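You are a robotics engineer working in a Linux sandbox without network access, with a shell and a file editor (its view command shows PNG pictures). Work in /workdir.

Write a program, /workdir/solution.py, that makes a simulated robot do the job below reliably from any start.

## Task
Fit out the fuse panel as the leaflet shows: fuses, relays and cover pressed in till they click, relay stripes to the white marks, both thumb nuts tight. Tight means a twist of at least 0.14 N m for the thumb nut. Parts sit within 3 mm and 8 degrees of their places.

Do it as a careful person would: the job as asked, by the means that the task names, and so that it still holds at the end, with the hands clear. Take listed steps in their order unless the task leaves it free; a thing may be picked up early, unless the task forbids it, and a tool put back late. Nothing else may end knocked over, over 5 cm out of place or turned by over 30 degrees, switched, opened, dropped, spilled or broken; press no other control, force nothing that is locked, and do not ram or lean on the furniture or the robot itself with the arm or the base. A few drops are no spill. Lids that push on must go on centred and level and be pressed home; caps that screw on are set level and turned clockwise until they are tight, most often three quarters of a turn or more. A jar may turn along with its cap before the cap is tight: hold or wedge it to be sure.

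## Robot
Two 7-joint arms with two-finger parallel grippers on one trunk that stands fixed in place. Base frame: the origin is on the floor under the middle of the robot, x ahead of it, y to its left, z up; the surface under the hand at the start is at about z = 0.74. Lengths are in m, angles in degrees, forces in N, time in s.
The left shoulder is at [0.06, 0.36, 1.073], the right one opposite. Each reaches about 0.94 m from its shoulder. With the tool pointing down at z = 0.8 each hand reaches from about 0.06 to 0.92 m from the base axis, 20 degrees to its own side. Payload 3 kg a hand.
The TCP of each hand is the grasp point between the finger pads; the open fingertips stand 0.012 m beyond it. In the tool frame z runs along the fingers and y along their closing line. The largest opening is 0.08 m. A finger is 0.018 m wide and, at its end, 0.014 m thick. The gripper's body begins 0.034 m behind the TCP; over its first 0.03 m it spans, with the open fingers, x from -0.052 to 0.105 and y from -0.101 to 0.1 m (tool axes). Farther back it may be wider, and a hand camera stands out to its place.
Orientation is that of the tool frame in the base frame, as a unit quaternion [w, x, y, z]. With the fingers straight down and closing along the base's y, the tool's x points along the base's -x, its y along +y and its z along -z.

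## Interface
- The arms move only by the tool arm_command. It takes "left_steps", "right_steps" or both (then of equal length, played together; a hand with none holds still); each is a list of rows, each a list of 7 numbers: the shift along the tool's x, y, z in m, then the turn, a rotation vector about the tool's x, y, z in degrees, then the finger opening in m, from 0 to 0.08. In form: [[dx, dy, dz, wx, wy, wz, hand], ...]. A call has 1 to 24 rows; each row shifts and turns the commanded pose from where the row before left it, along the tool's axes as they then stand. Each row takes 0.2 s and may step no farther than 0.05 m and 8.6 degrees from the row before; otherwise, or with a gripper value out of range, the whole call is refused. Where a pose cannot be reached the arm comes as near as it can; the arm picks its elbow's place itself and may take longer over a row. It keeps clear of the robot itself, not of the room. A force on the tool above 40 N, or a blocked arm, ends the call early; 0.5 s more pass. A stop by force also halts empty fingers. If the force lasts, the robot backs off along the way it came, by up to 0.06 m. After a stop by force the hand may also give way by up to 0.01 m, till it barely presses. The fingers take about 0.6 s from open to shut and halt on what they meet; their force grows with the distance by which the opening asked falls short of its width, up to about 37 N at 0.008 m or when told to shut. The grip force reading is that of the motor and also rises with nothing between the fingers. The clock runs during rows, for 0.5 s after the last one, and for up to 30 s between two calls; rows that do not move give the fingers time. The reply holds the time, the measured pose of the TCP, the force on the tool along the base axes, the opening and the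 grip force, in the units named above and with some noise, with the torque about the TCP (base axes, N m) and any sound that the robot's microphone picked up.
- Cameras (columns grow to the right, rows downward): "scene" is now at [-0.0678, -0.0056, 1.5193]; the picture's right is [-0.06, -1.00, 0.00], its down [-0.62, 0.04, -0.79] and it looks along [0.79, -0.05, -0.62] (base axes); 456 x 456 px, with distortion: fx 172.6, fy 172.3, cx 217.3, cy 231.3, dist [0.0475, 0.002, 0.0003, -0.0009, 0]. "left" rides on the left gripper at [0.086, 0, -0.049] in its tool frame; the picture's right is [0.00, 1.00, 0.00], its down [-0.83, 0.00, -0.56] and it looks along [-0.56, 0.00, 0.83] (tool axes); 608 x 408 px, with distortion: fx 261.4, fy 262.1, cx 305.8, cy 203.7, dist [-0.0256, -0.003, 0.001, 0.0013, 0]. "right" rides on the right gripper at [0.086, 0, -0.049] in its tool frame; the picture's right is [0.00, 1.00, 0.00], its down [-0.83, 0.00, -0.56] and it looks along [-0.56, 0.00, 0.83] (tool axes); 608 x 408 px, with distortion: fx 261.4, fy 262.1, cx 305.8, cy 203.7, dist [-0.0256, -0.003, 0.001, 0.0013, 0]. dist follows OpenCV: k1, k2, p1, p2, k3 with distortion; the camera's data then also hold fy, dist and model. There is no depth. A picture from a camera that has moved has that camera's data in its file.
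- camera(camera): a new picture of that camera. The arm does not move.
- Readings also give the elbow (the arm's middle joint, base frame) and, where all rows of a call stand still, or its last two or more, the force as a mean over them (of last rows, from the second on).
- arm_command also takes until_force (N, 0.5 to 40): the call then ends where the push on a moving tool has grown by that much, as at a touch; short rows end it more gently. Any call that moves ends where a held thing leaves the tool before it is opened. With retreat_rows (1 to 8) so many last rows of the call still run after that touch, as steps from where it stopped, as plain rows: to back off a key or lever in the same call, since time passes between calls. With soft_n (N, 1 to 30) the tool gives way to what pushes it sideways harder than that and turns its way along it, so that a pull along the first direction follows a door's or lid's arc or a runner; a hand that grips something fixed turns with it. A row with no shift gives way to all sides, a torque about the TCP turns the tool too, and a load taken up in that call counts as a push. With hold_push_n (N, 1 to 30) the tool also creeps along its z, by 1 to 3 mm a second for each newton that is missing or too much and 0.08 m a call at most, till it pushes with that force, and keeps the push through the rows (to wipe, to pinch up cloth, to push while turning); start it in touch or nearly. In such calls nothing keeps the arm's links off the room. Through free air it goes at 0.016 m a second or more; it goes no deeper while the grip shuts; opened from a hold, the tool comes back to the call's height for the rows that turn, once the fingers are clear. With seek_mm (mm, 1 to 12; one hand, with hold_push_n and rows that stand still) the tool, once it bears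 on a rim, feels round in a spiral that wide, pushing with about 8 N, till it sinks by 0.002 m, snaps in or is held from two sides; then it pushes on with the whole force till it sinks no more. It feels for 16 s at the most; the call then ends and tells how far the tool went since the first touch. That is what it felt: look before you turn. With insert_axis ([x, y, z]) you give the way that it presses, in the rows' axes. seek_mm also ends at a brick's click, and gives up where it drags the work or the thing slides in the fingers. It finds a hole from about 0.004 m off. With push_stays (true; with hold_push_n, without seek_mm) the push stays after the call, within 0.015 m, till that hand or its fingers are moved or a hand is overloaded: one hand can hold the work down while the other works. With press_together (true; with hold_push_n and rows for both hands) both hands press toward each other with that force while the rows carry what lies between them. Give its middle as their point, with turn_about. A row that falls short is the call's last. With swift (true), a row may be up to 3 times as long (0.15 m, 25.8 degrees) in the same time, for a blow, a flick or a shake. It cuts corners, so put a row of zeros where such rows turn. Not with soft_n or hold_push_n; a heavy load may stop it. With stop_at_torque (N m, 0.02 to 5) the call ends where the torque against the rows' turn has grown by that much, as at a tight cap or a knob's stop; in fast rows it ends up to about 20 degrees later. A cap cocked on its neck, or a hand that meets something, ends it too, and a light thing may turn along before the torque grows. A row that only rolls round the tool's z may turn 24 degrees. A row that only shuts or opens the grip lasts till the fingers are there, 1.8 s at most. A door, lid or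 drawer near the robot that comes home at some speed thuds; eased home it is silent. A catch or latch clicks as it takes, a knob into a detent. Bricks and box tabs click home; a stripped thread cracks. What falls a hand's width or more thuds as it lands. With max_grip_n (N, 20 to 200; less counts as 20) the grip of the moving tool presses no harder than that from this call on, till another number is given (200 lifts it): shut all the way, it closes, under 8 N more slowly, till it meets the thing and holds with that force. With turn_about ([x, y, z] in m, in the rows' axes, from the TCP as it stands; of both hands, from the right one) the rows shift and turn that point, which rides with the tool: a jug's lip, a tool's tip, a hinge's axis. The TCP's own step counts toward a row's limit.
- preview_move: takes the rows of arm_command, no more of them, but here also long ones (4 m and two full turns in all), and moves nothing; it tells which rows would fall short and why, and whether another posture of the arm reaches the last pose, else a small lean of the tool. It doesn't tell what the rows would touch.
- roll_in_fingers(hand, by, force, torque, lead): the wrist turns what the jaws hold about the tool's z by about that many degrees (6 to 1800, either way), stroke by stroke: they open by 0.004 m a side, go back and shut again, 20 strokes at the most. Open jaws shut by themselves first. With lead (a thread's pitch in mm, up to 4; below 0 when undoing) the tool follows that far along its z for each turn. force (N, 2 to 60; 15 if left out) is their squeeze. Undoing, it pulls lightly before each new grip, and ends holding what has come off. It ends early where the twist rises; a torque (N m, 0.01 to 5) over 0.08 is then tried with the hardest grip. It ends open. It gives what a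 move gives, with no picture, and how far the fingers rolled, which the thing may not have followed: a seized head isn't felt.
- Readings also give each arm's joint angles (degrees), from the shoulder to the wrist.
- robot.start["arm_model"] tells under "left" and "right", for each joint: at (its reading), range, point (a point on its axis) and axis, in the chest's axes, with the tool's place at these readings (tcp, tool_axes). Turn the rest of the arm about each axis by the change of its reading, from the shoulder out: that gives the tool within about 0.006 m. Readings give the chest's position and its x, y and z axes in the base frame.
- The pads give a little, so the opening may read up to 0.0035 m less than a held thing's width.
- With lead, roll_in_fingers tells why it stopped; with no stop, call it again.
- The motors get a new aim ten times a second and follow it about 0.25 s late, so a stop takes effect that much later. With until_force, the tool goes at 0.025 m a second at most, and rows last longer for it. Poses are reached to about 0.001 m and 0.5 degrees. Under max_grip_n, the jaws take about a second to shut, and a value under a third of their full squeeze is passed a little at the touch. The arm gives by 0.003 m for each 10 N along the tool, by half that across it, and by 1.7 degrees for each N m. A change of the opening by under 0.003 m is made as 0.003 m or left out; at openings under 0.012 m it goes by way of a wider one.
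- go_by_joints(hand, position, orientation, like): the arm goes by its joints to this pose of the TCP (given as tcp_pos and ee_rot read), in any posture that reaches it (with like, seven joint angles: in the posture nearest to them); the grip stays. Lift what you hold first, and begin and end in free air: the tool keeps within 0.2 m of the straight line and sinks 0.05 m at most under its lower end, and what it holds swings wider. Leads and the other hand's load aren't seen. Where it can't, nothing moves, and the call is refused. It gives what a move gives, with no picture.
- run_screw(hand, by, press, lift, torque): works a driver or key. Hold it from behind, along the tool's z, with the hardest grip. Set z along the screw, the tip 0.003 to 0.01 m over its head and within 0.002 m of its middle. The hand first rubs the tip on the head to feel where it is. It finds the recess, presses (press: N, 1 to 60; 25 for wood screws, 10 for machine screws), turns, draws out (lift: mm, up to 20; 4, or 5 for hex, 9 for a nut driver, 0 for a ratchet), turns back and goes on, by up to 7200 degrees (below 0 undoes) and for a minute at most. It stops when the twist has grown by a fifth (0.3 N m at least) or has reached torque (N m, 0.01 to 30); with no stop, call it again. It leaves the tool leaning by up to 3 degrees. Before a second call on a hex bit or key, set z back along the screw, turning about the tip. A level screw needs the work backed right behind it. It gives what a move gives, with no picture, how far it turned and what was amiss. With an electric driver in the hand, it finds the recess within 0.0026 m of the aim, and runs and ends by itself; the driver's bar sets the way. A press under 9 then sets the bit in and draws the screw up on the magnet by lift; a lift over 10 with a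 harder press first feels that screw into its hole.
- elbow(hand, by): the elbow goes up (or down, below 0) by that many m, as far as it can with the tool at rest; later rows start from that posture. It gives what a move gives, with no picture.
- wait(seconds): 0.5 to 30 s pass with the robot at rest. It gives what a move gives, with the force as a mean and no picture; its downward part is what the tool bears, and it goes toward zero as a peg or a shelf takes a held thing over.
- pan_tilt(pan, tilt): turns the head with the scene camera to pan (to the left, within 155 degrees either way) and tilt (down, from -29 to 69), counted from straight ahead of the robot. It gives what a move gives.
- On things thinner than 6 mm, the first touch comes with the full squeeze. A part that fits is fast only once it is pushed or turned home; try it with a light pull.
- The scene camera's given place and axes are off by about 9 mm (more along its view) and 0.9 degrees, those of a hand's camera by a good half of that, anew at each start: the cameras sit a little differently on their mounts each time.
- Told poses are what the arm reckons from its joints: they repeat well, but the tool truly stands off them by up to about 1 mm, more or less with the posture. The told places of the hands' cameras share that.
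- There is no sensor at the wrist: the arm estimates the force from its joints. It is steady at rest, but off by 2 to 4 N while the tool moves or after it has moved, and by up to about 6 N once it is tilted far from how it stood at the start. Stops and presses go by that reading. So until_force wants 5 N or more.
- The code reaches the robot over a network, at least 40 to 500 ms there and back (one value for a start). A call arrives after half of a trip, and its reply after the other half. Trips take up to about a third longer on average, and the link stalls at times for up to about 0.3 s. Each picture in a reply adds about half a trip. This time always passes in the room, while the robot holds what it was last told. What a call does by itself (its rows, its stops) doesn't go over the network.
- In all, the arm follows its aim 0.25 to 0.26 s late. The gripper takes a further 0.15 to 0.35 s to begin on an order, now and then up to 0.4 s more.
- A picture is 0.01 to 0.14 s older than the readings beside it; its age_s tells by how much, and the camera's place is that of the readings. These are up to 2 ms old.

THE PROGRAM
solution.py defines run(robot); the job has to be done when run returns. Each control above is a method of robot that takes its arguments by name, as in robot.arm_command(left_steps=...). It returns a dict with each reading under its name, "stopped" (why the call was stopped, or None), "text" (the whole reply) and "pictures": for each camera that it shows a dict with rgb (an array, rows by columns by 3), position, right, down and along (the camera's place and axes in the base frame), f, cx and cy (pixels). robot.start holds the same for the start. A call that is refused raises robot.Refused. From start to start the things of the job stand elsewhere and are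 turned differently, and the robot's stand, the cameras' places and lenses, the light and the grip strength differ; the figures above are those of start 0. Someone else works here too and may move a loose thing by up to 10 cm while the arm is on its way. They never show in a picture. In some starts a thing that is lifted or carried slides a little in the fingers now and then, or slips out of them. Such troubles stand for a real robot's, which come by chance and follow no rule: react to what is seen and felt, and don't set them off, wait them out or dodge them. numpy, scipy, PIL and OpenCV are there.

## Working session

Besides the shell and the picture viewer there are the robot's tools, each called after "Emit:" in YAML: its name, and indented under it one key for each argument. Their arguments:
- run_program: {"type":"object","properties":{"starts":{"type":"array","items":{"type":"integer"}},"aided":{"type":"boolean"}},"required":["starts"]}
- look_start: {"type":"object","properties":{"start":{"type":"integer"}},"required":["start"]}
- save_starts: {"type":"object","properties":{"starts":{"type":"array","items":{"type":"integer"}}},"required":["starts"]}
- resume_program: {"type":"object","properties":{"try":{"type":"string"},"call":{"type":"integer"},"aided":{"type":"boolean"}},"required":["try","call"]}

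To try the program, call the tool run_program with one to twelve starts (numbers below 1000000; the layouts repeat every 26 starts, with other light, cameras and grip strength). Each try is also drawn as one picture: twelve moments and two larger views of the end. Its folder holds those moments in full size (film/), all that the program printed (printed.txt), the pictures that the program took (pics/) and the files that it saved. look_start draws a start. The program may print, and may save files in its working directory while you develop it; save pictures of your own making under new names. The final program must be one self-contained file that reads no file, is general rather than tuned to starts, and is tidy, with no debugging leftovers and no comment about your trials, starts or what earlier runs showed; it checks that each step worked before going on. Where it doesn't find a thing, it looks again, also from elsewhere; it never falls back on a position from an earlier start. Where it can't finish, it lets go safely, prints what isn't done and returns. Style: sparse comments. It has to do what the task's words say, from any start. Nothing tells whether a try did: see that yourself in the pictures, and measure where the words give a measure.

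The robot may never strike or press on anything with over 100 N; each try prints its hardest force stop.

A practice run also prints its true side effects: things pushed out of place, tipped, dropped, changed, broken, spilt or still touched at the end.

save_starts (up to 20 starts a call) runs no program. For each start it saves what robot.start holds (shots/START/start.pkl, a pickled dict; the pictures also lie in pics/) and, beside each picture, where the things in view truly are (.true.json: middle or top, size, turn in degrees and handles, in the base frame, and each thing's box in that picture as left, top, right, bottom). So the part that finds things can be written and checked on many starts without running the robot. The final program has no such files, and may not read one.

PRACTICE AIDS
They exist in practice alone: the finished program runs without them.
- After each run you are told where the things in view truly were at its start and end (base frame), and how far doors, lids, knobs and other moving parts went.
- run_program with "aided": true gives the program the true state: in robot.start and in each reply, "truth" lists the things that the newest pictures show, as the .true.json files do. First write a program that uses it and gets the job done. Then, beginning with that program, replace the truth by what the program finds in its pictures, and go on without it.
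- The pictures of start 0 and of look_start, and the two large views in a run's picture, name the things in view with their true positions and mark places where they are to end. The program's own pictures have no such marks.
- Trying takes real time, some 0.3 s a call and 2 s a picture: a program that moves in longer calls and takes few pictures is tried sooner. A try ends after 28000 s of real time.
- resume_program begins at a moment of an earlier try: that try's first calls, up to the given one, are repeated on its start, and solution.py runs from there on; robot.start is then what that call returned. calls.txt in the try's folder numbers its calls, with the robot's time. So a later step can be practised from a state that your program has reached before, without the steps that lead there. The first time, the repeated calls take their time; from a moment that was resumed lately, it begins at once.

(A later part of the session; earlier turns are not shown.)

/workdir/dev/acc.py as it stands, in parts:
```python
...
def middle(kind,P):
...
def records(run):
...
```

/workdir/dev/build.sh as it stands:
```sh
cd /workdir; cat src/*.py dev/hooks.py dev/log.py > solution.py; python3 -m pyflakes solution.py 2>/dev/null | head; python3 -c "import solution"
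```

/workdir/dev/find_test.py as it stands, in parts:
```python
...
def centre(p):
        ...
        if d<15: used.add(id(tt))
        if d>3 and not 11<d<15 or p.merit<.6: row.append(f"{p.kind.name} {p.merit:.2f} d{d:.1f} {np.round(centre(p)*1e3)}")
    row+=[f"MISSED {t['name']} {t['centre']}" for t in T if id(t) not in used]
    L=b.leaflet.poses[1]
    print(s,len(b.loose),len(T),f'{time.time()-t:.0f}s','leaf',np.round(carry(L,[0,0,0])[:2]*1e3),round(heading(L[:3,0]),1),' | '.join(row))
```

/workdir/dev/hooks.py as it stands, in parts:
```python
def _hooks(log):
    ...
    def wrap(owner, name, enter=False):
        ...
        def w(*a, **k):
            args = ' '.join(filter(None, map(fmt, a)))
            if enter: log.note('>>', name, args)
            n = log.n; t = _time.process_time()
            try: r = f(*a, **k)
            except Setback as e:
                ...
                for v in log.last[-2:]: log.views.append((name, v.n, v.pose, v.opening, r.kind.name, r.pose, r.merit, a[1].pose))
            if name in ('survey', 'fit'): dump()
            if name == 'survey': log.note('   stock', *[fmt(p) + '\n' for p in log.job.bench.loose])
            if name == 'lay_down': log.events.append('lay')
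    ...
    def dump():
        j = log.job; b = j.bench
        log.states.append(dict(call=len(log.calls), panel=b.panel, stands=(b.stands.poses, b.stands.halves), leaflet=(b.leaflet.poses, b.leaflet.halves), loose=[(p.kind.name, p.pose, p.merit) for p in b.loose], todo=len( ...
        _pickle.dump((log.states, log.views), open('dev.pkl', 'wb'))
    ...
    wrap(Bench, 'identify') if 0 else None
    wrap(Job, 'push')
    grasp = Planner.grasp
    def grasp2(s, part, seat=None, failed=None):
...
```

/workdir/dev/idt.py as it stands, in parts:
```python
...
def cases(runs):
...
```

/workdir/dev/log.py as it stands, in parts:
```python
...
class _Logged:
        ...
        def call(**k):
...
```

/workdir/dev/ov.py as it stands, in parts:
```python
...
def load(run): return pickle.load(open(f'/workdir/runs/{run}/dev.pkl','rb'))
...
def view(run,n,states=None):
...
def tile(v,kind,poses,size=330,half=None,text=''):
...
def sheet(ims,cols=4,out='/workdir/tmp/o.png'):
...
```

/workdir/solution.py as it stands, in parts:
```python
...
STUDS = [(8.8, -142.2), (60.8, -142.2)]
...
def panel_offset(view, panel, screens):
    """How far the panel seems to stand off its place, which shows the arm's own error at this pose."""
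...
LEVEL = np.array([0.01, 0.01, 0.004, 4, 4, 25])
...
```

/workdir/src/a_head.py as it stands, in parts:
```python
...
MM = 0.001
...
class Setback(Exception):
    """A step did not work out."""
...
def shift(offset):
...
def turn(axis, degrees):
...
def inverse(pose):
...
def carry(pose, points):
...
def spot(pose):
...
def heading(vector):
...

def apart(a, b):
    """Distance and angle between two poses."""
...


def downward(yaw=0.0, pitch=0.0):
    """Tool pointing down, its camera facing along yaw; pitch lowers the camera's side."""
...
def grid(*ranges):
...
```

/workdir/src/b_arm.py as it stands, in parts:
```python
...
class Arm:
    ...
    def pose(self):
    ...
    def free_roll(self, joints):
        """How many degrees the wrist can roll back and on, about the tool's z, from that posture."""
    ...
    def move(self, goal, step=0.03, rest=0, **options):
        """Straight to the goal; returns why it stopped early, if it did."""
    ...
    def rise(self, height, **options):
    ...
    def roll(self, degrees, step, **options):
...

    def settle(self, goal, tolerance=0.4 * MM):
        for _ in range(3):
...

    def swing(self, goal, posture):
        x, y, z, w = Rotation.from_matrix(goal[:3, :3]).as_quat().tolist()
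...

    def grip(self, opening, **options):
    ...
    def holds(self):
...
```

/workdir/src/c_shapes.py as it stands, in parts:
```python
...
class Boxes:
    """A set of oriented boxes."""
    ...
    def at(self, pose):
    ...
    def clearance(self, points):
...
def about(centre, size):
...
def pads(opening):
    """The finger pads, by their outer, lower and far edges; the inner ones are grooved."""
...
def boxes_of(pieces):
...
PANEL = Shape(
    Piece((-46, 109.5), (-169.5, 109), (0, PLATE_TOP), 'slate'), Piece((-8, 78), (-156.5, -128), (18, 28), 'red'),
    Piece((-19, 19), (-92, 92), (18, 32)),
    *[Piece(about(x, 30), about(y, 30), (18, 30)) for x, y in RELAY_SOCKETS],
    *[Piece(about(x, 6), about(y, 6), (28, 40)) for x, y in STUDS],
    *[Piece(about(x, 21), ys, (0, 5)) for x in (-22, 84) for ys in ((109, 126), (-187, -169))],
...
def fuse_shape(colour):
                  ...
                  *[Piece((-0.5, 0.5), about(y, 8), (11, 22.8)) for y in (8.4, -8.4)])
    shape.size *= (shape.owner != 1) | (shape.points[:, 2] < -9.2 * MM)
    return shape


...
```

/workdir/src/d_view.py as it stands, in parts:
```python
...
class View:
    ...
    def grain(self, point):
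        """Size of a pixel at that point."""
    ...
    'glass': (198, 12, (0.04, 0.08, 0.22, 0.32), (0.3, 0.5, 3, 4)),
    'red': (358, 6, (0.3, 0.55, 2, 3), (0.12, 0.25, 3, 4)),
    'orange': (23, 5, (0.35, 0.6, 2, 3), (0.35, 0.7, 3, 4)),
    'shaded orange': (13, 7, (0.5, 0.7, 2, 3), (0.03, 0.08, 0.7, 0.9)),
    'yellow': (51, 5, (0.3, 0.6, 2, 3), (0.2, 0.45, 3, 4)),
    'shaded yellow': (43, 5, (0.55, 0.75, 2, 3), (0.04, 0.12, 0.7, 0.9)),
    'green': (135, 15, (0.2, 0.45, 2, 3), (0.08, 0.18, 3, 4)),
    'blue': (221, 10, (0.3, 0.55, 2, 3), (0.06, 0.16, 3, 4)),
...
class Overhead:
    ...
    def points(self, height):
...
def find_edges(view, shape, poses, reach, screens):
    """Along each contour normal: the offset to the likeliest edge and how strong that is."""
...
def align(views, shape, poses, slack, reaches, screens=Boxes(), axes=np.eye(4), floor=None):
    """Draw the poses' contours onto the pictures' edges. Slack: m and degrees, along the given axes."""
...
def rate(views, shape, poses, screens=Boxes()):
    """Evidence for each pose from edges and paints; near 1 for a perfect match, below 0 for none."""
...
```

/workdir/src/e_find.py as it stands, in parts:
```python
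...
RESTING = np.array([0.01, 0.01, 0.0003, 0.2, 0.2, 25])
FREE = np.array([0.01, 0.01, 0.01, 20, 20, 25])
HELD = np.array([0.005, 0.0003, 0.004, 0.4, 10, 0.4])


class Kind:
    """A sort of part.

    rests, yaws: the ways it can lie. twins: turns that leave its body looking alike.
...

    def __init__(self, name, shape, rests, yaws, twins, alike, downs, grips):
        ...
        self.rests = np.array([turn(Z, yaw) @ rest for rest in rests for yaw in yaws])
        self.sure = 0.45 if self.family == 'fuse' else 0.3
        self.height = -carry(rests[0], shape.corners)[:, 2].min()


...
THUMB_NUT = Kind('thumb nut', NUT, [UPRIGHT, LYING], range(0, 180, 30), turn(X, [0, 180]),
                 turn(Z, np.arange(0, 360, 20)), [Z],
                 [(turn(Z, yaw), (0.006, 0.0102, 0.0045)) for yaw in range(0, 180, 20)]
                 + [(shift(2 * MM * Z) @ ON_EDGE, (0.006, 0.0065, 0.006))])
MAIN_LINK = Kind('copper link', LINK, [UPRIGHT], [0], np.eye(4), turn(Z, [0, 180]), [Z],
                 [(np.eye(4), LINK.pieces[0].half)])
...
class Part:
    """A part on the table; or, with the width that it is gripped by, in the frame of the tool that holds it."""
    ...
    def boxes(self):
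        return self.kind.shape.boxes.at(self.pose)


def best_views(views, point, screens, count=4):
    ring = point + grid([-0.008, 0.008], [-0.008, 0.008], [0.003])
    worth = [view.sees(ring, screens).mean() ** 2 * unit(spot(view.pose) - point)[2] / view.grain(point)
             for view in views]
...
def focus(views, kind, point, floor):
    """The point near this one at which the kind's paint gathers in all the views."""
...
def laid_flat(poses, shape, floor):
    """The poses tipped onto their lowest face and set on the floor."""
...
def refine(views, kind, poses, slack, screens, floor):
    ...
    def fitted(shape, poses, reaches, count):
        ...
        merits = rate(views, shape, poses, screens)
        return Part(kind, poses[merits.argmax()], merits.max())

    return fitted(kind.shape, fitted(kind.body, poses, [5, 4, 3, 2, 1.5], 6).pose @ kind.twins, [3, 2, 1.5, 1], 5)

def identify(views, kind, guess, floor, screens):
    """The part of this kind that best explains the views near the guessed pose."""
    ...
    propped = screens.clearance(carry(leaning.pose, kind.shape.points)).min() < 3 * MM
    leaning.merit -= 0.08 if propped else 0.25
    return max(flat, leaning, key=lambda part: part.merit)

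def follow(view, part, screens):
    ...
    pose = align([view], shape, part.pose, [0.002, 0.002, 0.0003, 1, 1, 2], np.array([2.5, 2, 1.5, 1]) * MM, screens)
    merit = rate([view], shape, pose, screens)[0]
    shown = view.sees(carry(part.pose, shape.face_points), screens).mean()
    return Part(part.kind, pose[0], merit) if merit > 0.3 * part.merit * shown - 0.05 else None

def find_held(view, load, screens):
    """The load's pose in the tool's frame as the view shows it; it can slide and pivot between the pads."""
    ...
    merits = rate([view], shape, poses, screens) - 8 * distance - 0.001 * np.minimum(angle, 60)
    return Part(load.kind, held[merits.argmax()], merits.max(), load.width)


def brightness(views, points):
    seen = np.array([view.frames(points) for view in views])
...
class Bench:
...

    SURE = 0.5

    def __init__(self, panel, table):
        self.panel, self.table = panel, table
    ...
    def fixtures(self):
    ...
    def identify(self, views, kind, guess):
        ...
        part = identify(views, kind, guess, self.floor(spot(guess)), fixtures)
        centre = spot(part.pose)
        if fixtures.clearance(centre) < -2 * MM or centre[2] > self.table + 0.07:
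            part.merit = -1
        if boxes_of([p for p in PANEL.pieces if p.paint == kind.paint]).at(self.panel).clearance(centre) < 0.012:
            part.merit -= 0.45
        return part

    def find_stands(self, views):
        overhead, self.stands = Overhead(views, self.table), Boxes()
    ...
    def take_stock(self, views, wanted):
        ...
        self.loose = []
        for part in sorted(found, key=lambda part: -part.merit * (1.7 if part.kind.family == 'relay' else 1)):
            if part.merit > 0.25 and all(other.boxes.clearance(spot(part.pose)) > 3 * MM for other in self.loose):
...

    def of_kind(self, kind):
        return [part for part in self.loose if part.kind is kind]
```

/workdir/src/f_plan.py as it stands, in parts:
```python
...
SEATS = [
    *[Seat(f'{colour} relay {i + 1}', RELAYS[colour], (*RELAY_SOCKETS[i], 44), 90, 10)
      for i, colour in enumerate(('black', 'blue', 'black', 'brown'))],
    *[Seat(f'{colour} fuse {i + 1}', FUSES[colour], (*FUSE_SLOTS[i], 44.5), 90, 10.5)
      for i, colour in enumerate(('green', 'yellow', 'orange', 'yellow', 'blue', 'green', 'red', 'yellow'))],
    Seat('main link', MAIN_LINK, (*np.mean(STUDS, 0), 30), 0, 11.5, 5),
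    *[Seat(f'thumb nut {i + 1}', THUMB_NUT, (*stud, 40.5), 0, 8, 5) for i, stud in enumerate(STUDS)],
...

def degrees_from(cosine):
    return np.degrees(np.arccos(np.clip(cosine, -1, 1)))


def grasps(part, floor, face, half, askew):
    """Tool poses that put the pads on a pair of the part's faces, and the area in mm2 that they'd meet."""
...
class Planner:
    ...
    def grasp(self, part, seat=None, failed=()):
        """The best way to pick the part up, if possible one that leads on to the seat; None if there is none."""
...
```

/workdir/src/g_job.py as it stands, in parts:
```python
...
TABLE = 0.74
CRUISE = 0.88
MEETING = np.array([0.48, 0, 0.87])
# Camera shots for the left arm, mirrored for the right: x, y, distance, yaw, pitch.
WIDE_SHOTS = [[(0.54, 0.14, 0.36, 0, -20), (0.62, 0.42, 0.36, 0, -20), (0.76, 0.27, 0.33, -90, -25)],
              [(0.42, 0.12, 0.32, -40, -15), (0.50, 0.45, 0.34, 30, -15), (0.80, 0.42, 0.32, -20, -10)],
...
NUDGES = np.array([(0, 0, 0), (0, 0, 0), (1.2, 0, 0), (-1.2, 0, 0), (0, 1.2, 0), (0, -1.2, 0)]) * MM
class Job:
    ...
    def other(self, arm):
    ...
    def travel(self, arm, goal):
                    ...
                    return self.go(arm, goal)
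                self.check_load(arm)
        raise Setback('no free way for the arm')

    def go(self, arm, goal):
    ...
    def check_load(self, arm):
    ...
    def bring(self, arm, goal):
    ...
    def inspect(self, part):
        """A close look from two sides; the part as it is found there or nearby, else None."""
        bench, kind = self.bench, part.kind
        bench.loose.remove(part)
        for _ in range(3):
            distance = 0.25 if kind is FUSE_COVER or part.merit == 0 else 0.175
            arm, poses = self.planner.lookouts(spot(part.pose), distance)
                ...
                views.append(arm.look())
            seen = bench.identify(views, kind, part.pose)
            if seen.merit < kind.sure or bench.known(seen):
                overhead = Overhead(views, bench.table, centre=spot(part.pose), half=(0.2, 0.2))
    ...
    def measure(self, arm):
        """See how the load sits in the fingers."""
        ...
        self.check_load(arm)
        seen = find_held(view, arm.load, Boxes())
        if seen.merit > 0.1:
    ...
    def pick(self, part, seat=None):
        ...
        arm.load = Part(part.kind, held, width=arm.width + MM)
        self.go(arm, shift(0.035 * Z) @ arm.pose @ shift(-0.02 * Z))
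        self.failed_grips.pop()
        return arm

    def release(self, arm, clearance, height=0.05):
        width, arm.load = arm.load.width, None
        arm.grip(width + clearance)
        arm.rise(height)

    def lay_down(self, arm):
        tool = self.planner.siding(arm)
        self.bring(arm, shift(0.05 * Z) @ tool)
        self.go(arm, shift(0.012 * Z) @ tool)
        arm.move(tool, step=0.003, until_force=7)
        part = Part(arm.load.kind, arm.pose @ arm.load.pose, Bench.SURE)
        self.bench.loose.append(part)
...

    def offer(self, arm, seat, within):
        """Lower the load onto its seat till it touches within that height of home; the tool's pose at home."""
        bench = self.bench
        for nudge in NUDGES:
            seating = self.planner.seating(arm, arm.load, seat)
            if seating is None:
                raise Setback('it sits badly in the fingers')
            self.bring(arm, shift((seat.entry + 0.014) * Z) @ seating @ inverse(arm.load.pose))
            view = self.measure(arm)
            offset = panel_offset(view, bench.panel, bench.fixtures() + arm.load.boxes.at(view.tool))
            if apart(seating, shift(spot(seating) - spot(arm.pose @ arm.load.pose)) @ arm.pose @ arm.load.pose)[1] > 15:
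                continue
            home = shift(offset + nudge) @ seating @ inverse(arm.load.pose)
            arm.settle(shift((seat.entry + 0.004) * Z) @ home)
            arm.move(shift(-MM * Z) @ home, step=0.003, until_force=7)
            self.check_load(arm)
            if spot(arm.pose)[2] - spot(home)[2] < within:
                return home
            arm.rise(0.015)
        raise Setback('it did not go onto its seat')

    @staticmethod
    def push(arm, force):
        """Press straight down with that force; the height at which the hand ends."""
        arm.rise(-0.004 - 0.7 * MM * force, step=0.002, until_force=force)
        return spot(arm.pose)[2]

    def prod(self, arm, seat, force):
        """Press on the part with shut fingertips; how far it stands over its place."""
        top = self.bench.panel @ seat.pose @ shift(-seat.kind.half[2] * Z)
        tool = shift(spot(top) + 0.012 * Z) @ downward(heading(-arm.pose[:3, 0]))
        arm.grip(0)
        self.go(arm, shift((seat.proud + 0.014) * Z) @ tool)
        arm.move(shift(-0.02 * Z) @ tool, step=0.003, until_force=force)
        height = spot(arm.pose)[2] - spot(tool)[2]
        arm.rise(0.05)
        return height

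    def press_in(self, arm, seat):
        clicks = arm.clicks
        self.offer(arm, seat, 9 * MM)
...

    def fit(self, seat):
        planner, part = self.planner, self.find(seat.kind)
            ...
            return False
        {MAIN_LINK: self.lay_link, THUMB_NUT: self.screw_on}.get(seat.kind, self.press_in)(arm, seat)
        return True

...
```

```bash
cd /workdir/dev; (OMP_NUM_THREADS=1 python3 find_test.py 0 1 2 3 4 5 > ../tmp/d1 2>&1 & OMP_NUM_THREADS=1 python3 find_test.py 6 7 8 9 10 11 > ../tmp/d2 2>&1; wait); cat ../tmp/d1 ../tmp/d2 | sed 's/leaf [^a-z]*//'; python3 - <<'E'
from idt import *
ims=[]
for r in cases(['016_start0','016_start3']):
    p=r['b'].identify(r['views'],r['kind'],r['prior'])
    if p.merit<.75 and r['kind'].family!='link' or r['n']==173: ims+=[tile(v,r['kind'],[p.pose],size=220,text=f"{r['n']} {p.merit:.2f}") for v in r['views']]
sheet(ims,6)
E
```

```text
0 16 16 23s fuse cover 0.51 d1.4 [669. 389. 759.]
1 16 16 28s 
2 16 16 27s fuse cover 0.54 d8.8 [940. 329. 760.]
3 16 16 35s thumb nut 0.60 d1.1 [ 786. -202.  747.] | black relay 0.35 d3.8 [761. -24. 753.] | fuse cover 0.57 d1.2 [810. 295. 760.] | copper link 0.54 d1.3 [ 600. -243.  756.]
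4 18 16 27s blue relay 0.80 d3.3 [ 647. -411.  753.] | orange fuse 0.77 d582.3 [ 549. -363.  744.] | orange fuse 0.60 d607.8 [ 559. -388.  744.] | fuse cover 0.59 d3.3 [758. 201. 760.]
5 16 16 30s 
6 16 16 23s 
7 16 16 19s fuse cover 0.51 d2.7 [932. 302. 760.]
8 16 16 26s fuse cover 0.56 d1.9 [872. 198. 760.]
9 16 16 26s thumb nut 0.60 d1.2 [ 381. -179.  747.]
10 16 16 24s orange fuse 0.81 d355.4 [ 509. -138.  753.] | fuse cover 0.55 d0.8 [795. 319. 760.] | MISSED copper link [0.512, -0.129, 0.755]
11 17 16 39s yellow fuse 0.71 d15.2 [726. 246. 755.]
```

View /workdir/tmp/o.png

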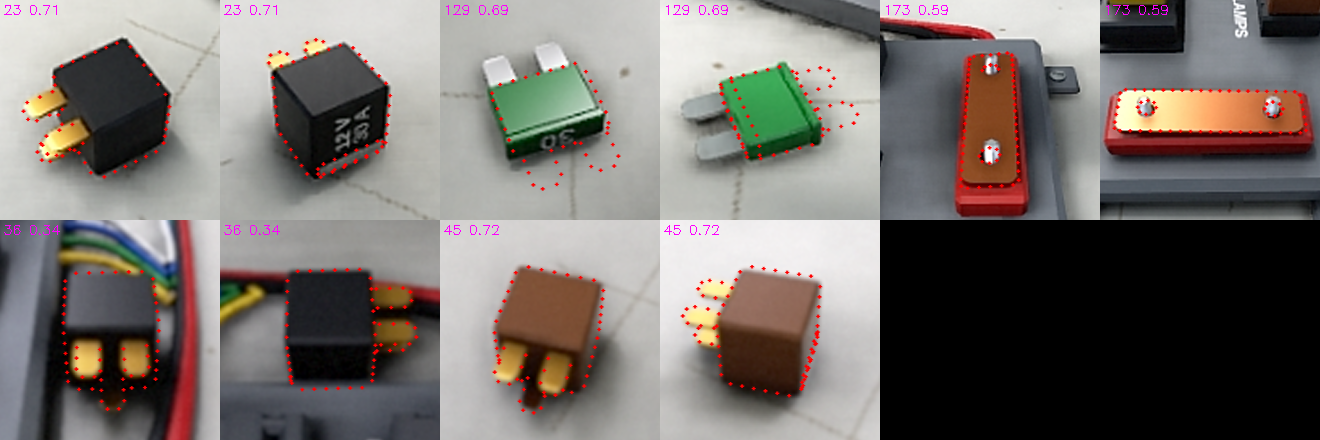

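```bash
cd /workdir/dev; cat > dbg.py <<'E'
from idt import *
run,n=sys.argv[1],int(sys.argv[2])
for r in cases([run]):
    if r['n']==n:
        k=r['kind']; views=r['views']; fl=r['b'].table; sc=Boxes(); t=r['t']; print(t)
        def show(tx,ps,sh): print(tx,[(round(degrees_from(-p[2,2])),round(heading(p[:3,2])),*np.round((spot(p)-t['centre'])*1e3).astype(int).tolist(),round(float(m),2)) for p,m in zip(ps,rate(views,sh,ps,sc))][:8])
        poses=np.vstack([shift(focus(views,k,spot(r['prior']),fl))@k.rests,r['prior'][None]]); show('start',poses,k.body)
        poses=align(views,k.body,poses,LEVEL,np.array([6,5,4])*MM,sc,floor=fl); poses=poses[np.argsort(-rate(views,k.body,poses,sc))[:6]]; show('lvl',poses,k.body)
        p=align(views,k.body,laid_flat(poses,k.body,fl),RESTING,np.array([5,4,3,2,1.5])*MM,sc,floor=fl); show('body',p,k.body)
        p=laid_flat(p[rate(views,k.body,p,sc).argmax()]@k.twins,k.shape,fl); show('tw',p,k.shape)
        p=align(views,k.shape,p,RESTING,np.array([3,2,1.5,1])*MM,sc,floor=fl); show('tw',p,k.shape)
E
python3 dbg.py 016_start0 129
```

```text
{'name': 'green fuse', 'centre': [0.53, -0.112, 0.744], 'size': [0.009, 0.029, 0.034], 'yaw': 139.0, 'tilt': 88, 'foot_top_z': [0.739, 0.749]}
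start [(90, 0, 2, -4, 0, 0.14), (90, 30, 2, -4, 0, 0.09), (90, 60, 2, -4, 0, 0.15), (90, 90, 2, -4, 0, 0.11), (90, 120, 2, -4, 0, 0.23), (90, 150, 2, -4, 0, 0.27), (90, -90, 2, -4, 0, 0.03), (90, -60, 2, -4, 0, 0.07)]
lvl [(81, 138, 4, -4, 2, 0.61), (84, 137, 4, -4, 1, 0.59), (80, 137, 4, -4, 2, 0.57), (93, -11, 3, -3, 1, 0.25), (95, 27, 3, -5, 2, 0.23), (5, 23, 3, -5, 5, 0.21)]
body [(90, 139, 5, -4, 0, 0.56), (90, 139, 5, -4, 0, 0.56), (90, 139, 5, -4, 0, 0.56), (90, -30, 4, -3, -1, 0.38), (90, 31, 4, -5, -1, 0.22), (0, 64, 3, -4, 6, 0.2)]
tw [(90, 139, 5, -4, 0, 0.6), (90, 49, 5, -4, 0, 0.3), (90, -41, 5, -4, 0, 0.59), (90, -131, 5, -4, 0, 0.15)]
tw [(90, 140, 5, -4, 0, 0.64), (90, 50, 5, -5, 0, 0.43), (90, -41, 6, -4, 0, 0.69), (90, -132, 6, -3, 0, 0.21)]
```

```bash
cd /workdir/dev; cat >> dbg.py <<'E'
        ims=[]
        for i in np.argsort(-rate(views,k.shape,p,sc))[:2]:
          for v in views:
            kk,e,pts,nn,off,st=find_edges(v,k.shape,p[i:i+1],1.5*np.hypot(v.grain(spot(p[i])),.6*MM),sc); val=st/(1+(off/np.hypot(v.grain(spot(p[i])),.6*MM))**2)-.3
            print(i,[(o,round((k.shape.size[e]*val)[k.shape.owner[e]==o].sum()*1e3,1)) for o in range(4)], rate([v],k.shape,p[i:i+1],sc))
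            ims.append(tile(v,k,[p[i]],size=330))
        sheet(ims,4)
E
python3 dbg.py 016_start0 129 | tail -4 | sed 's/np.float64//g'
```

```text
2 [(0, (6.3)), (1, (15.8)), (2, (-6.2)), (3, (-1.6))] [0.22]
2 [(0, (44.1)), (1, (9.7)), (2, (-5.0)), (3, (-2.2))] [1.16]
0 [(0, (22.7)), (1, (3.2)), (2, (6.6)), (3, (5.8))] [0.13]
0 [(0, (24.2)), (1, (17.0)), (2, (6.8)), (3, (10.8))] [1.15]
```

View /workdir/tmp/o.png

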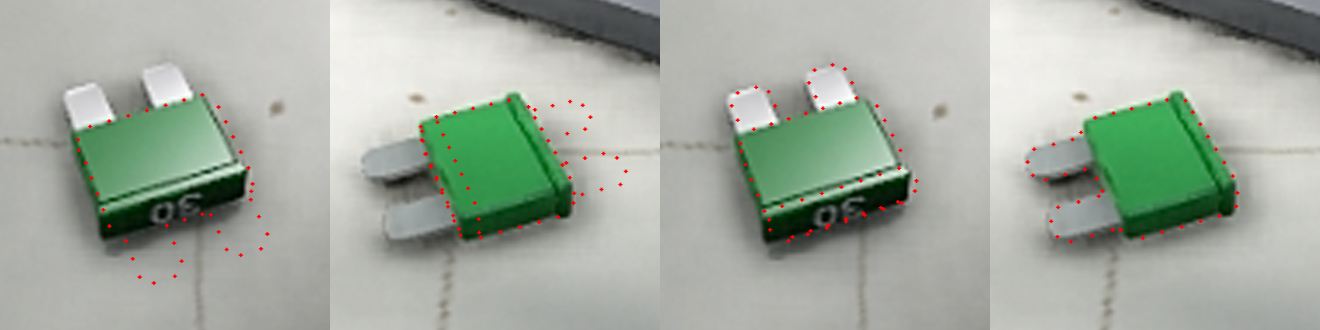

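```bash
cd /workdir; python3 - <<'E'
s=open('src/c_shapes.py').read()
s=s.replace("""    shape.size *= (shape.owner != 1) | (shape.points[:, 2] < -9.2 * MM)
""","""    shape.size *= np.choose(shape.owner, [1, 0.5 * (shape.points[:, 2] < -9.2 * MM), 2, 2])
    shape.areas[shape.face_owner == 1] *= 0.3
""")
open('src/c_shapes.py','w').write(s)
s=open('src/d_view.py').read()
s=s.replace("'green': (135, 15, (0.2, 0.45, 2, 3)","'green': (135, 15, (0.12, 0.3, 2, 3)")
s=s.replace("'yellow': (51, 5, (0.3, 0.6, 2, 3)","'yellow': (51, 5, (0.25, 0.5, 2, 3)")
s=s.replace("'red': (358, 6, (0.3, 0.55, 2, 3)","'red': (358, 6, (0.22, 0.45, 2, 3)")
open('src/d_view.py','w').write(s)
s=open('src/e_find.py').read()
s=s.replace("        self.sure = 0.45 if self.family == 'fuse' else 0.3\n","        self.usual = {'fuse': 1.15, 'relay': 0.7, 'nut': 0.75}.get(self.family, 0.55)\n")
s=s.replace("""        return Part(kind, poses[merits.argmax()], merits.max())

    return fitted""","""        return Part(kind, poses[merits.argmax()], merits.max() / kind.usual)

    return fitted""")
s=s.replace("leaning.merit -= 0.08 if propped else 0.25","leaning.merit -= 0.08 if propped else 0.22")
s=s.replace("""    merit = rate([view], shape, pose, screens)[0]
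""","""    merit = rate([view], shape, pose, screens)[0] / part.kind.usual
""")
s=s.replace("held[merits.argmax()], merits.max(), load.width","held[merits.argmax()], merits.max() / load.kind.usual, load.width")
s=s.replace('''        return self.kind.shape.boxes.at(self.pose)
''','''        return self.kind.shape.boxes.at(self.pose)

    def clashes(self, boxes):
        """Whether its core reaches into the boxes."""
        return boxes.clearance(carry(self.pose, grid(*[[-0.6, 0, 0.6]] * 3) * self.kind.half)).min() < -MM
''')
old=s[s.index("        centre = spot(part.pose)\n        if fixtures.clearance"):s.index("    def find_stands")]
new='''        centre = spot(part.pose)
        if part.clashes(self.stands) or fixtures.clearance(centre) < -2 * MM or centre[2] > self.table + 0.07:
            part.merit = -1
        if boxes_of([p for p in PANEL.pieces if p.paint == kind.paint]).at(self.panel).clearance(centre) < 0.012:
            part.merit -= 0.45
        return part

'''
s=s.replace(old,new)
old=s[s.index("        for part in sorted(found, key=lambda"):s.index("    def of_kind")]
new='''        for part in sorted(found, key=lambda part: -part.merit):
            if part.merit > DOUBTFUL and not any(part.clashes(other.boxes) for other in self.loose):
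                if part.merit > SURE or len(self.of_kind(part.kind)) < wanted.count(part.kind):
                    self.loose.append(part)

    def known(self, part):
        return any(part.clashes(other.boxes) for other in self.loose if other.merit > SURE)

'''
s=s.replace(old,new)
s=s.replace("    SURE = 0.5\n\n","")
s=s.replace("HELD = np.array(","DOUBTFUL, LIKELY, SURE = 0.25, 0.4, 0.65\nHELD = np.array(")
open('src/e_find.py','w').write(s)
s=open('src/g_job.py').read()
s=s.replace("kind.sure","LIKELY").replace("Bench.SURE","SURE")
open('src/g_job.py','w').write(s)
s=open('dev/find_test.py').read()
s=s.replace("if d>3 and not 11<d<15 or p.merit<.6:","if d>3 or p.merit<.7:").replace("'leaf',np.round(carry(L,[0,0,0])[:2]*1e3),round(heading(L[:3,0]),1),","")
open('dev/find_test.py','w').write(s)
E
cd dev; python3 idt.py 016_start0 016_start3 | grep -v "copper link";  (OMP_NUM_THREADS=1 python3 find_test.py 0 1 2 3 4 5 > ../tmp/d1 2>&1 & OMP_NUM_THREADS=1 python3 find_test.py 6 7 8 9 10 11 > ../tmp/d2 2>&1; wait); cat ../tmp/d1 ../tmp/d2
```

```text
016_start0 38 blue relay [-0.8 -0.7  1. ] 4 true tilt 90 m1.31
relay 16 [-0.52 -0.57 -0.08  0.39  1.32  0.24] [0.51 0.58 0.5  1.08 0.32 0.02] min merit 0.48
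fuse 31 [ 0.02 -0.11  0.09  1.9   1.03  0.14] [0.56 1.05 0.4  0.39 0.09 0.01] min merit 0.82
link 10 [ 0.17 -0.06  1.54  6.42  1.04  0.19] [0.34 0.22 0.24 1.65 0.19 0.02] min merit 0.55
0 16 16 19s 
1 16 16 26s orange fuse 0.51 d0.9 [742. 276. 762.]
2 16 16 28s fuse cover 0.98 d8.8 [940. 329. 760.]
3 16 16 25s black relay 0.49 d3.8 [761. -24. 753.]
4 16 16 21s fuse cover 1.07 d3.3 [758. 201. 760.]
5 16 16 25s blue fuse 0.71 d3.6 [763. 104. 753.]
6 16 16 20s 
7 16 16 26s 
8 16 16 27s 
9 16 16 21s 
10 16 16 22s 
11 16 16 23s 
```

```bash
cd /workdir; python3 - <<'E'
s=open('src/c_shapes.py').read()
s=s.replace("(-156.5, -128), (18, 28), 'red')","(-156.5, -128), (18, 29), 'red')").replace("about(y, 6), (28, 40))","about(y, 6), (29, 40))")
open('src/c_shapes.py','w').write(s)
s=open('src/e_find.py').read()
old=s[s.index("def find_held("):s.index("def brightness(")]
new='''def find_held(view, load):
    """The load's pose in the tool's frame as the view shows it; it can slide and pivot between the pads."""
    def fitted(poses, slack, reaches):
        return align([view], shape, poses, slack, np.array(reaches) * MM, axes=view.tool)

    shape, expected = load.kind.shape, view.tool @ load.pose
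    slid = view.tool @ shift(grid([-5, 0, 5], [0], [-4, 0, 4]) * MM) @ load.pose
    slid = fitted(slid, SLIDING, [3, 2.5, 2, 1.5])
    slid = slid[np.argsort(-rate([view], shape, slid))[:2]]
    if load.kind.family == 'relay':
        slid = (slid[:, None] @ turn(Z, [0, 90, 180, 270])).reshape(-1, 4, 4)
    poses = np.vstack([fitted(expected, STEADY, [2.5, 2, 1.5, 1, 0.7]), fitted(slid, SLIDING, [1.5, 1, 0.7, 0.7])])
    merits = rate([view], shape, poses) / load.kind.usual
    merits[1:] -= 0.15
    return Part(load.kind, inverse(view.tool) @ poses[merits.argmax()], merits.max(), load.width)


'''
s=s.replace(old,new)
s=s.replace("HELD = np.array([0.005, 0.0003, 0.004, 0.4, 10, 0.4])","STEADY = np.array([0.0005, 0.0003, 0.0005, 0.3, 0.5, 0.3])\nSLIDING = np.array([0.005, 0.0003, 0.004, 0.4, 10, 0.4])")
s=s.replace("DOUBTFUL, LIKELY, SURE = 0.25, 0.4, 0.65\n","").replace("\n\nclass Kind:","DOUBTFUL, LIKELY, SURE = 0.25, 0.4, 0.65\n\n\nclass Kind:")
open('src/e_find.py','w').write(s)
s=open('src/g_job.py').read()
s=s.replace("find_held(view, arm.load, Boxes())","find_held(view, arm.load)")
open('src/g_job.py','w').write(s)
E
cd dev; cat > held.py <<'E'
"""held.py runs...: re-run find_held with the logged priors (or free: ignoring the prior's detail)"""
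from acc import *
rows=collections.defaultdict(list); bad=[]
for run in sys.argv[1:]:
    for r in records(run):
        if r['name']!='find_held': continue
        k,t,T=r['kind'],r['t'],r['tool']; v=view(run,r['n']); role='give' if r['prior'][2,2]<.7 else 'take' if abs(T[2,2])<.85 else 'seat'
        p=find_held(v,Part(k,r['prior'])); P=T@p.pose
        Pf=align([v],k.shape,P,SLIDING,np.array([1.5,1,.7,.7])*MM,axes=T)[0]
        row=[]
        for Q in(P,Pf,T@r['prior']): row+=[*T[:3,:3].T@(middle(k,Q)-t['centre'])*1e3,degrees_from(-Q[2,2])-t['tilt']]
        rows[role,k.family,run[-2:],r['side'][0]].append(row+[p.merit])
        if np.linalg.norm(row[:3])>2.7 or abs(row[3])>5: bad.append(tile(v,k,[P,T@r['prior']],size=260,text=f"{run[-2:]} {r['n']} {np.round(row[:4]).astype(int)} {p.merit:.1f}"))
np.set_printoptions(precision=1)
for key in sorted(rows):
    a=np.array(rows[key]); m,s=a.mean(0),a.std(0); print(*key,len(a),'fit',m[:4],s[[0,2,3]],'free',m[[4,6,7]],s[[4,6,7]],'prior',m[[8,10,11]],s[[8,10,11]],'m%.2f'%a[:,12].min())
if bad: sheet(bad[:15],5)
E
python3 held.py 016_start0 016_start3
```

```text
give fuse t0 l 4 fit [ 1.9 -1.2 -0.8  1.1] [0.6 0.5 0.6] free [ 1.4 -0.4  1. ] [0.4 0.3 0.6] prior [ 3.  -2.1 -0.2] [0.7 1.2 5.6] m0.67
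give fuse t0 r 4 fit [ 0.4  0.5 -0.9  0.7] [0.5 0.4 1.3] free [ 0.5 -0.8  1.7] [0.5 0.4 1.1] prior [ 0.5 -0.8  0.7] [0.6 0.5 1.4] m0.83
give fuse t3 l 1 fit [-0.1 -0.9 -0.1  1.9] [0. 0. 0.] free [-0.7  0.4  2.1] [0. 0. 0.] prior [-0.3 -0.6  2. ] [0. 0. 0.] m0.92
give fuse t3 r 1 fit [ 0.9 -0.2 -1.2 -0.8] [0. 0. 0.] free [ 0.2 -0.7  1.5] [0. 0. 0.] prior [ 1.1 -0.9 -0.9] [0. 0. 0.] m0.81
give relay t0 l 3 fit [ 3.3 -1.  -1.8  1.4] [0.3 0.5 0.8] free [ 1.9 -0.9  0.5] [0.5 0.4 0.3] prior [ 3.4 -1.9  1.4] [0.3 0.5 0.8] m0.67
give relay t0 r 5 fit [ 0.   0.6 -0.2  1.6] [1.1 0.9 1. ] free [-1.2  0.6  1.2] [1.  0.6 0.3] prior [ 0.8 -0.8  1.8] [0.7 0.5 2.5] m0.46
give relay t3 l 1 fit [ 0.5 -0.9 -1.2 -0. ] [0. 0. 0.] free [-0.9 -0.2  0.5] [0. 0. 0.] prior [ 0.5 -1.4  0. ] [0. 0. 0.] m0.43
give relay t3 r 4 fit [ 1.7  0.1 -1.7  0.8] [0.4 0.4 0.7] free [ 0.2 -0.9  0.2] [1.  0.8 0.5] prior [ 2.  -1.3  0.8] [0.4 0.5 0.9] m0.50
seat fuse t0 l 5 fit [ 0.8 -1.   1.   2.5] [0.6 1.  8.6] free [1.3 0.6 2.8] [0.8 0.8 8.3] prior [ 0.4  1.3 -3.3] [0.8 0.5 1.6] m0.78
seat fuse t0 r 5 fit [ 0.1  0.5 -0.8 -2. ] [0.7 0.6 0.4] free [ 0.1 -0.7 -1.3] [0.3 0.4 0.7] prior [ 0.1 -0.8 -2. ] [0.8 0.7 0.4] m1.08
seat fuse t3 l 2 fit [-0.5 -0.8 -0.4  0.2] [0.2 0.  2.7] free [-0.3 -0.5  0.2] [0.  0.2 2.6] prior [-1.   1.2 -4.2] [0.1 1.4 1.6] m1.24
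seat fuse t3 r 1 fit [ 1.  -0.2 -0.8 -2.7] [0. 0. 0.] free [ 0.5 -0.3 -2.5] [0. 0. 0.] prior [ 1.  -0.9 -2.7] [0. 0. 0.] m1.18
seat link t0 r 1 fit [ 0.   0.1  0.  -0.6] [0. 0. 0.] free [-0.8  0.4 -0.6] [0. 0. 0.] prior [ 0.3  0.3 -0.7] [0. 0. 0.] m1.13
seat relay t0 l 12 fit [ 2.2 -0.8  0.2 -0.1] [0.4 0.4 1.3] free [1.7 0.6 0.2] [0.3 0.3 1.2] prior [ 2.9 -0.2 -1. ] [0.5 0.5 1.5] m0.87
seat relay t0 r 4 fit [ 0.7  0.6 -0.3 -2.9] [0.6 0.4 0.9] free [ 0.1 -0.  -1.6] [0.3 0.4 0.5] prior [ 1.  -0.6 -3.6] [0.5 0.4 1.1] m0.72
seat relay t3 l 10 fit [ 0.7 -1.  -0.7 -0.5] [0.6 0.3 1. ] free [-0.4 -0.1 -0.1] [0.4 0.4 1.1] prior [ 1.  -1.1 -0.6] [0.5 0.3 0.9] m0.60
seat relay t3 r 1 fit [ 3.1  0.6 -1.3 -3.7] [0. 0. 0.] free [ 2.6 -1.  -3.7] [0. 0. 0.] prior [ 3.1 -1.4 -3.6] [0. 0. 0.] m0.95
take fuse t0 l 4 fit [ 1.4 -1.  -0.5 -0.7] [0.7 0.6 2.3] free [ 1.5 -0.8 -2.6] [0.6 0.5 0.9] prior [0.7 0.2 2.3] [0.6 0.5 1.3] m1.10
take fuse t0 r 4 fit [-0.5  0.4 -0.3  0.2] [0.2 0.5 2.8] free [-0.6 -0.6 -2.4] [0.4 0.3 0.9] prior [-0.3  0.6  3.1] [0.2 0.3 2.3] m0.86
take fuse t3 l 1 fit [ 1.3 -0.9 -1.6  1.9] [0. 0. 0.] free [-0.3 -0.5 -2.6] [0. 0. 0.] prior [ 0.9 -2.1  2.1] [0. 0. 0.] m1.27
take fuse t3 r 1 fit [ 1.2  0.5 -1.4 -4. ] [0. 0. 0.] free [ 1.2 -1.4 -4.1] [0. 0. 0.] prior [ 1.6 -0.8  5.1] [0. 0. 0.] m0.84
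take relay t0 l 4 fit [ 1.8 -1.1 -0.8  0.8] [0.2 0.6 0.2] free [ 1.7 -0.6  0.7] [0.2 0.5 0.1] prior [ 1.1 -0.8  0.7] [0.5 1.1 0.3] m1.32
take relay t0 r 3 fit [-0.6  0.4 -0.2  0.8] [0.1 0.4 0.8] free [-0.3 -0.4  0.7] [0.3 0.1 0.8] prior [-0.6  1.7  0.3] [0.3 0.1 0.4] m1.02
take relay t3 l 4 fit [-0.8 -0.6  0.2  0.3] [0.6 0.4 0.9] free [-0.3 -0.4  0.9] [0.1 0.3 0.3] prior [-0.8  0.8 -0.1] [1.  1.9 0.6] m1.27
take relay t3 r 1 fit [ 0.6  0.2 -0.8  1. ] [0. 0. 0.] free [ 1.4 -1.5  1.1] [0. 0. 0.] prior [0.9 0.2 0.9] [0. 0. 0.] m1.23
```

View /workdir/tmp/o.png

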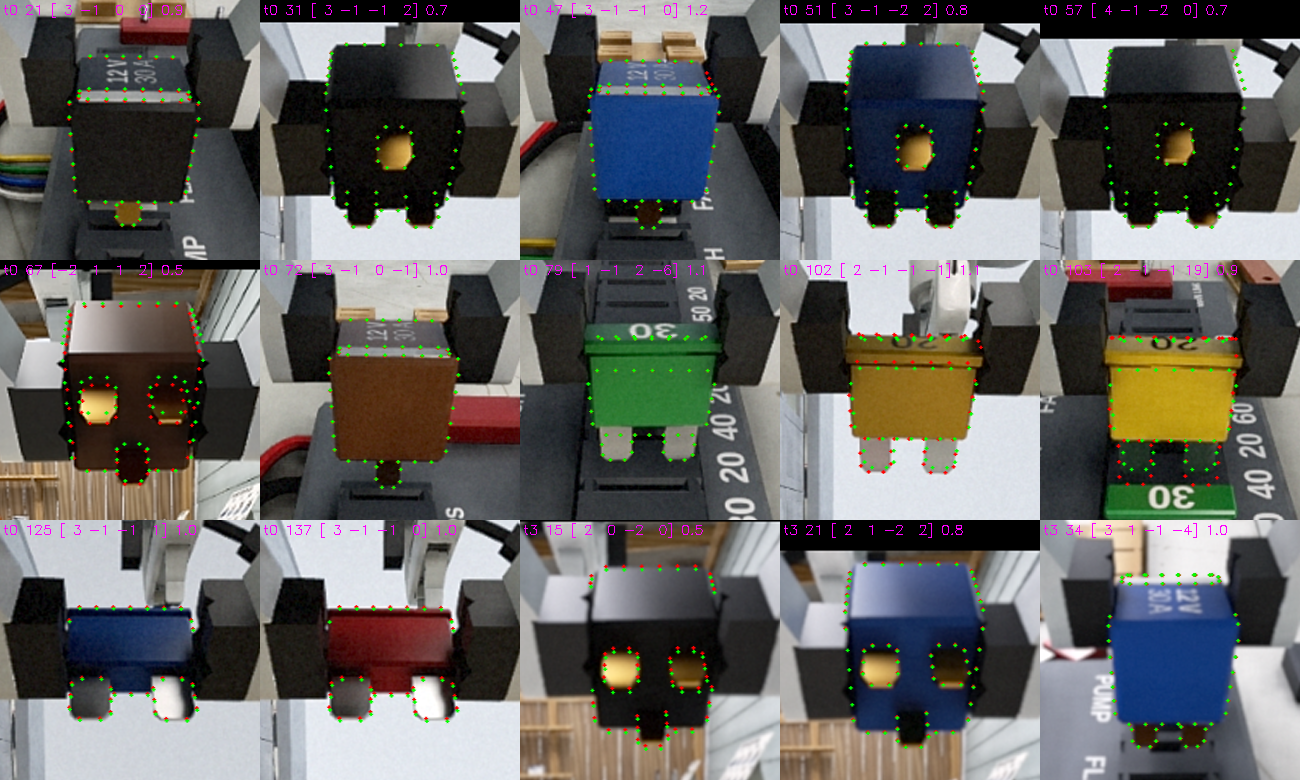

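```bash
cd /workdir; python3 - <<'E'
s=open('src/b_arm.py').read()
old=s[s.index("    def settle("):s.index("    def swing(")]
new='''    def settle(self, goal, **options):
        """Down to the goal in two moves; the second makes up for what the first has missed."""
        halfway = shift(max(spot(self.pose)[2] - spot(goal)[2], 0) / 2 * Z) @ goal
        return self.move(halfway, step=0.012, **options) or self.move(goal, step=0.006, **options)

'''
s=s.replace(old,new)
open('src/b_arm.py','w').write(s)
s=open('src/f_plan.py').read()
s=s.replace("(*np.mean(STUDS, 0), 30), 0, 11.5, 5)","(*np.mean(STUDS, 0), 30.5), 0, 11, 5)")
open('src/f_plan.py','w').write(s)
s=open('src/e_find.py').read()
s=s.replace("merits[1:] -= 0.15","merits[1:] -= 0.15 + 0.008 * np.minimum(degrees_from(poses[1:, :3, 2] @ expected[:3, 2]), 15)")
open('src/e_find.py','w').write(s)
s=open('src/f_plan.py').read()
d=s[s.index("def degrees_from("):s.index("def grasps(")]
open('src/f_plan.py','w').write(s.replace(d,''))
s=open('src/a_head.py').read()
s=s.replace("def apart(",d+"def apart(").replace("np.degrees(np.arccos(np.clip(cosine, -1, 1)))\n\n\ndef downward","degrees_from(cosine)\n\n\ndef downward")
open('src/a_head.py','w').write(s)

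s=open('src/g_job.py').read()
s=s.replace('''        bench, kind = self.bench, part.kind
        bench.loose.remove(part)
        for _ in range(3):
''','''        bench, kind = self.bench, part.kind
        for _ in range(3):
''')
s=s.replace('''            seen = bench.identify(views, kind, part.pose)
''','''            bench.forget(part)
            seen = bench.identify(views, kind, part.pose)
''')
s=s.replace('''        self.go(arm, shift(0.035 * Z) @ arm.pose @ shift(-0.02 * Z))
''','''        if arm.rise(0.014, step=0.004, until_force=25) and arm.holds():
            self.release(arm, grasp.opening - arm.width)
            raise Setback('it is stuck')
        self.go(arm, shift(0.02 * Z) @ arm.pose @ shift(-0.02 * Z))
''')
s=s.replace('''        bench.loose.remove(part)
        arm.load = Part(part.kind, held, width=arm.width + MM)
''','''        bench.forget(part)
        arm.load = Part(part.kind, held, width=arm.width + MM)
''')
s=s.replace('''    def release(self, arm, clearance, height=0.05):
        width, arm.load = arm.load.width, None
        arm.grip(width + clearance)
        arm.rise(height)
''','''    def release(self, arm, clearance, height=0.05):
        """Let go and draw back; the part counts as loose till it is known to be fitted."""
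        load, arm.load = arm.load, None
        part = Part(load.kind, arm.pose @ load.pose, SURE)
        self.bench.loose.append(part)
        arm.grip(load.width + clearance)
        arm.rise(height, step=0.015)
        return part
''')
s=s.replace('''        part = Part(arm.load.kind, arm.pose @ arm.load.pose, SURE)
        self.bench.loose.append(part)
        self.release(arm, 0.02)
        return part
''','''        self.check_load(arm)
        self.release(arm, 0.02)
''')
old=s[s.index("    def offer("):s.index("    def fit(")]
new='''    def offer(self, arm, seat, within):
        """Lower the load onto its seat till it touches within that height of home."""
        bench = self.bench
        for nudge in NUDGES:
            seating = self.planner.seating(arm, arm.load, seat)
            if seating is None:
                raise Setback('it sits badly in the fingers')
            self.bring(arm, shift((seat.entry + 0.016) * Z) @ seating @ inverse(arm.load.pose))
            view = self.measure(arm)
            if apart(seating, arm.pose @ arm.load.pose)[1] > 10:
                continue
            offset = panel_offset(view, bench.panel, bench.fixtures() + arm.load.boxes.at(view.tool))
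            home = shift(offset + nudge) @ seating @ inverse(arm.load.pose)
            if not arm.settle(shift((seat.entry + 0.004) * Z) @ home):
                arm.rise(-seat.entry - 0.006, step=0.003, until_force=7)
            self.check_load(arm)
            if spot(arm.pose)[2] - spot(home)[2] < within:
                return
            arm.rise(0.02, step=0.005)
        raise Setback('it did not go onto its seat')

    def prod(self, arm, seat, force):
        """Press on the part with shut fingertips; whether it stands at the height of its place."""
        top = self.bench.panel @ seat.pose @ shift(-seat.kind.half[2] * Z)
        tool = shift(spot(top) + FINGERTIP * Z) @ downward(heading(-arm.pose[:3, 0]))
        arm.grip(0)
        self.go(arm, shift(0.016 * Z) @ tool)
        arm.rise(-0.022 - GIVE * force, step=0.003, until_force=force)
        height = spot(arm.pose)[2] - spot(tool)[2]
        arm.rise(0.05)
        return abs(height) < 3 * MM

    def press_in(self, arm, seat):
        clicks = arm.clicks
        self.offer(arm, seat, 9 * MM)
        for force in (24, 34):
            if arm.clicks == clicks:
                arm.rise(-0.008 - GIVE * force, step=0.002, until_force=force)
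                self.check_load(arm)
        part = self.release(arm, 0.009)
        if arm.clicks == clicks and not self.prod(arm, seat, 34) and arm.clicks == clicks:
            raise Setback('it did not click')
        return part

    def lay_link(self, arm, seat):
        self.offer(arm, seat, 8.5 * MM)
        part = self.release(arm, 0.012, 0.035)
        if not self.prod(arm, seat, 8):
            raise Setback('it does not lie flat on its studs')
        return part

    def start_thread(self, arm, seat):
        """Turn the nut onto its stud, and try it with a light pull; where the stud's axis is."""
        for _ in range(3):
            self.offer(arm, seat, 10 * MM)
            centre = spot(arm.load.pose)
            axis = carry(arm.pose, centre)
            arm.roll(min(arm.free_roll(arm.joints)[1], 270), 12, hold_push_n=5, turn_about=[*centre[:2], 0])
            self.check_load(arm)
            start = arm.pose
            arm.rise(0.009, step=0.002, until_force=7)
            if spot(arm.pose)[2] - spot(start)[2] < 5 * MM:
                return axis
        raise Setback('the thread did not take')

    def screw_on(self, arm, seat):
        """Run the nut down in light strokes, then tighten it slowly with the full grip."""
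        axis, width = self.start_thread(arm, seat), arm.load.width
        centre = np.r_[axis[:2], spot(self.bench.panel @ seat.pose)[2] + 7 * MM]
        part, snug = self.release(arm, 0.008, 0), False
        for _ in range(14):
            arm.roll(-min(arm.free_roll(arm.joints)[0], 280), 22)
            arm.move(shift(centre) @ downward(heading(-arm.pose[:3, 0])))
            arm.grip(0, max_grip_n=200 if snug else 26)
            if abs(arm.width + MM - width) > 4 * MM:
                break
            tight = snug and arm.roll(60, 2.5, stop_at_torque=0.25)
            snug = not snug and arm.roll(min(arm.free_roll(arm.joints)[1], 280), 14, stop_at_torque=0.22)
            arm.grip(width + 0.008)
            if tight:
                arm.rise(0.04)
                if self.prod(arm, seat, 7):
                    return part
                arm.grip(width + 0.008)
        arm.grip(width + 0.008)
        raise Setback('it did not screw down tight')

'''
s=s.replace(old,new)
s=s.replace("""        {MAIN_LINK: self.lay_link, THUMB_NUT: self.screw_on}.get(seat.kind, self.press_in)(arm, seat)
""","""        fitting = {MAIN_LINK: self.lay_link, THUMB_NUT: self.screw_on}.get(seat.kind, self.press_in)
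        self.bench.forget(fitting(arm, seat))
""")
s=s.replace("CRUISE = 0.88\n","CRUISE = 0.88\nFINGERTIP = 13.3 * MM\nGIVE = 0.7 * MM  # of the arm, for each newton\n")
open('src/g_job.py','w').write(s)
s=open('src/e_find.py').read()
s=s.replace("    def of_kind(","""    def forget(self, part):
        self.loose = [other for other in self.loose if other is not part]

    def of_kind(""")
open('src/e_find.py','w').write(s)
s=open('dev/hooks.py').read()
s=s.replace("    wrap(Job, 'push')\n","")
s=s.replace("            if name in ('survey', 'fit'): dump()\n","            if name == 'survey' and log.job.surveys == 1: log.job.todo = [SEATS[i] for i in _SUBSET]\n            if name in ('survey', 'fit'): dump()\n")
s=s.replace("todo=len(j.todo),","todo=len(j.todo), fitted=[(p.kind.name, p.pose) for p in b.fitted],")
open('dev/hooks.py','w').write(s)
open('dev/build.sh','w').write('''cd /workdir; (cat src/*.py; echo "_SUBSET = ${1:-range(16)}"; cat dev/hooks.py dev/log.py) > solution.py; python3 -m pyflakes solution.py 2>/dev/null | head; python3 -c "import solution"
''')
E
sh dev/build.sh "range(12,16)"; cd dev; python3 held.py 016_start0 | grep "seat fuse"; cd ..
```

```text
seat fuse t0 l 5 fit [ 0.9 -1.   0.9 -2.7] [0.4 1.  1.5] free [ 1.3  0.6 -1.3] [0.7 0.9 2.4] prior [ 0.4  1.3 -3.3] [0.8 0.5 1.6] m0.76
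seat fuse t0 r 5 fit [ 0.1  0.5 -0.8 -2. ] [0.7 0.6 0.4] free [ 0.1 -0.7 -1.3] [0.3 0.4 0.7] prior [ 0.1 -0.8 -2. ] [0.8 0.7 0.4] m1.08
```

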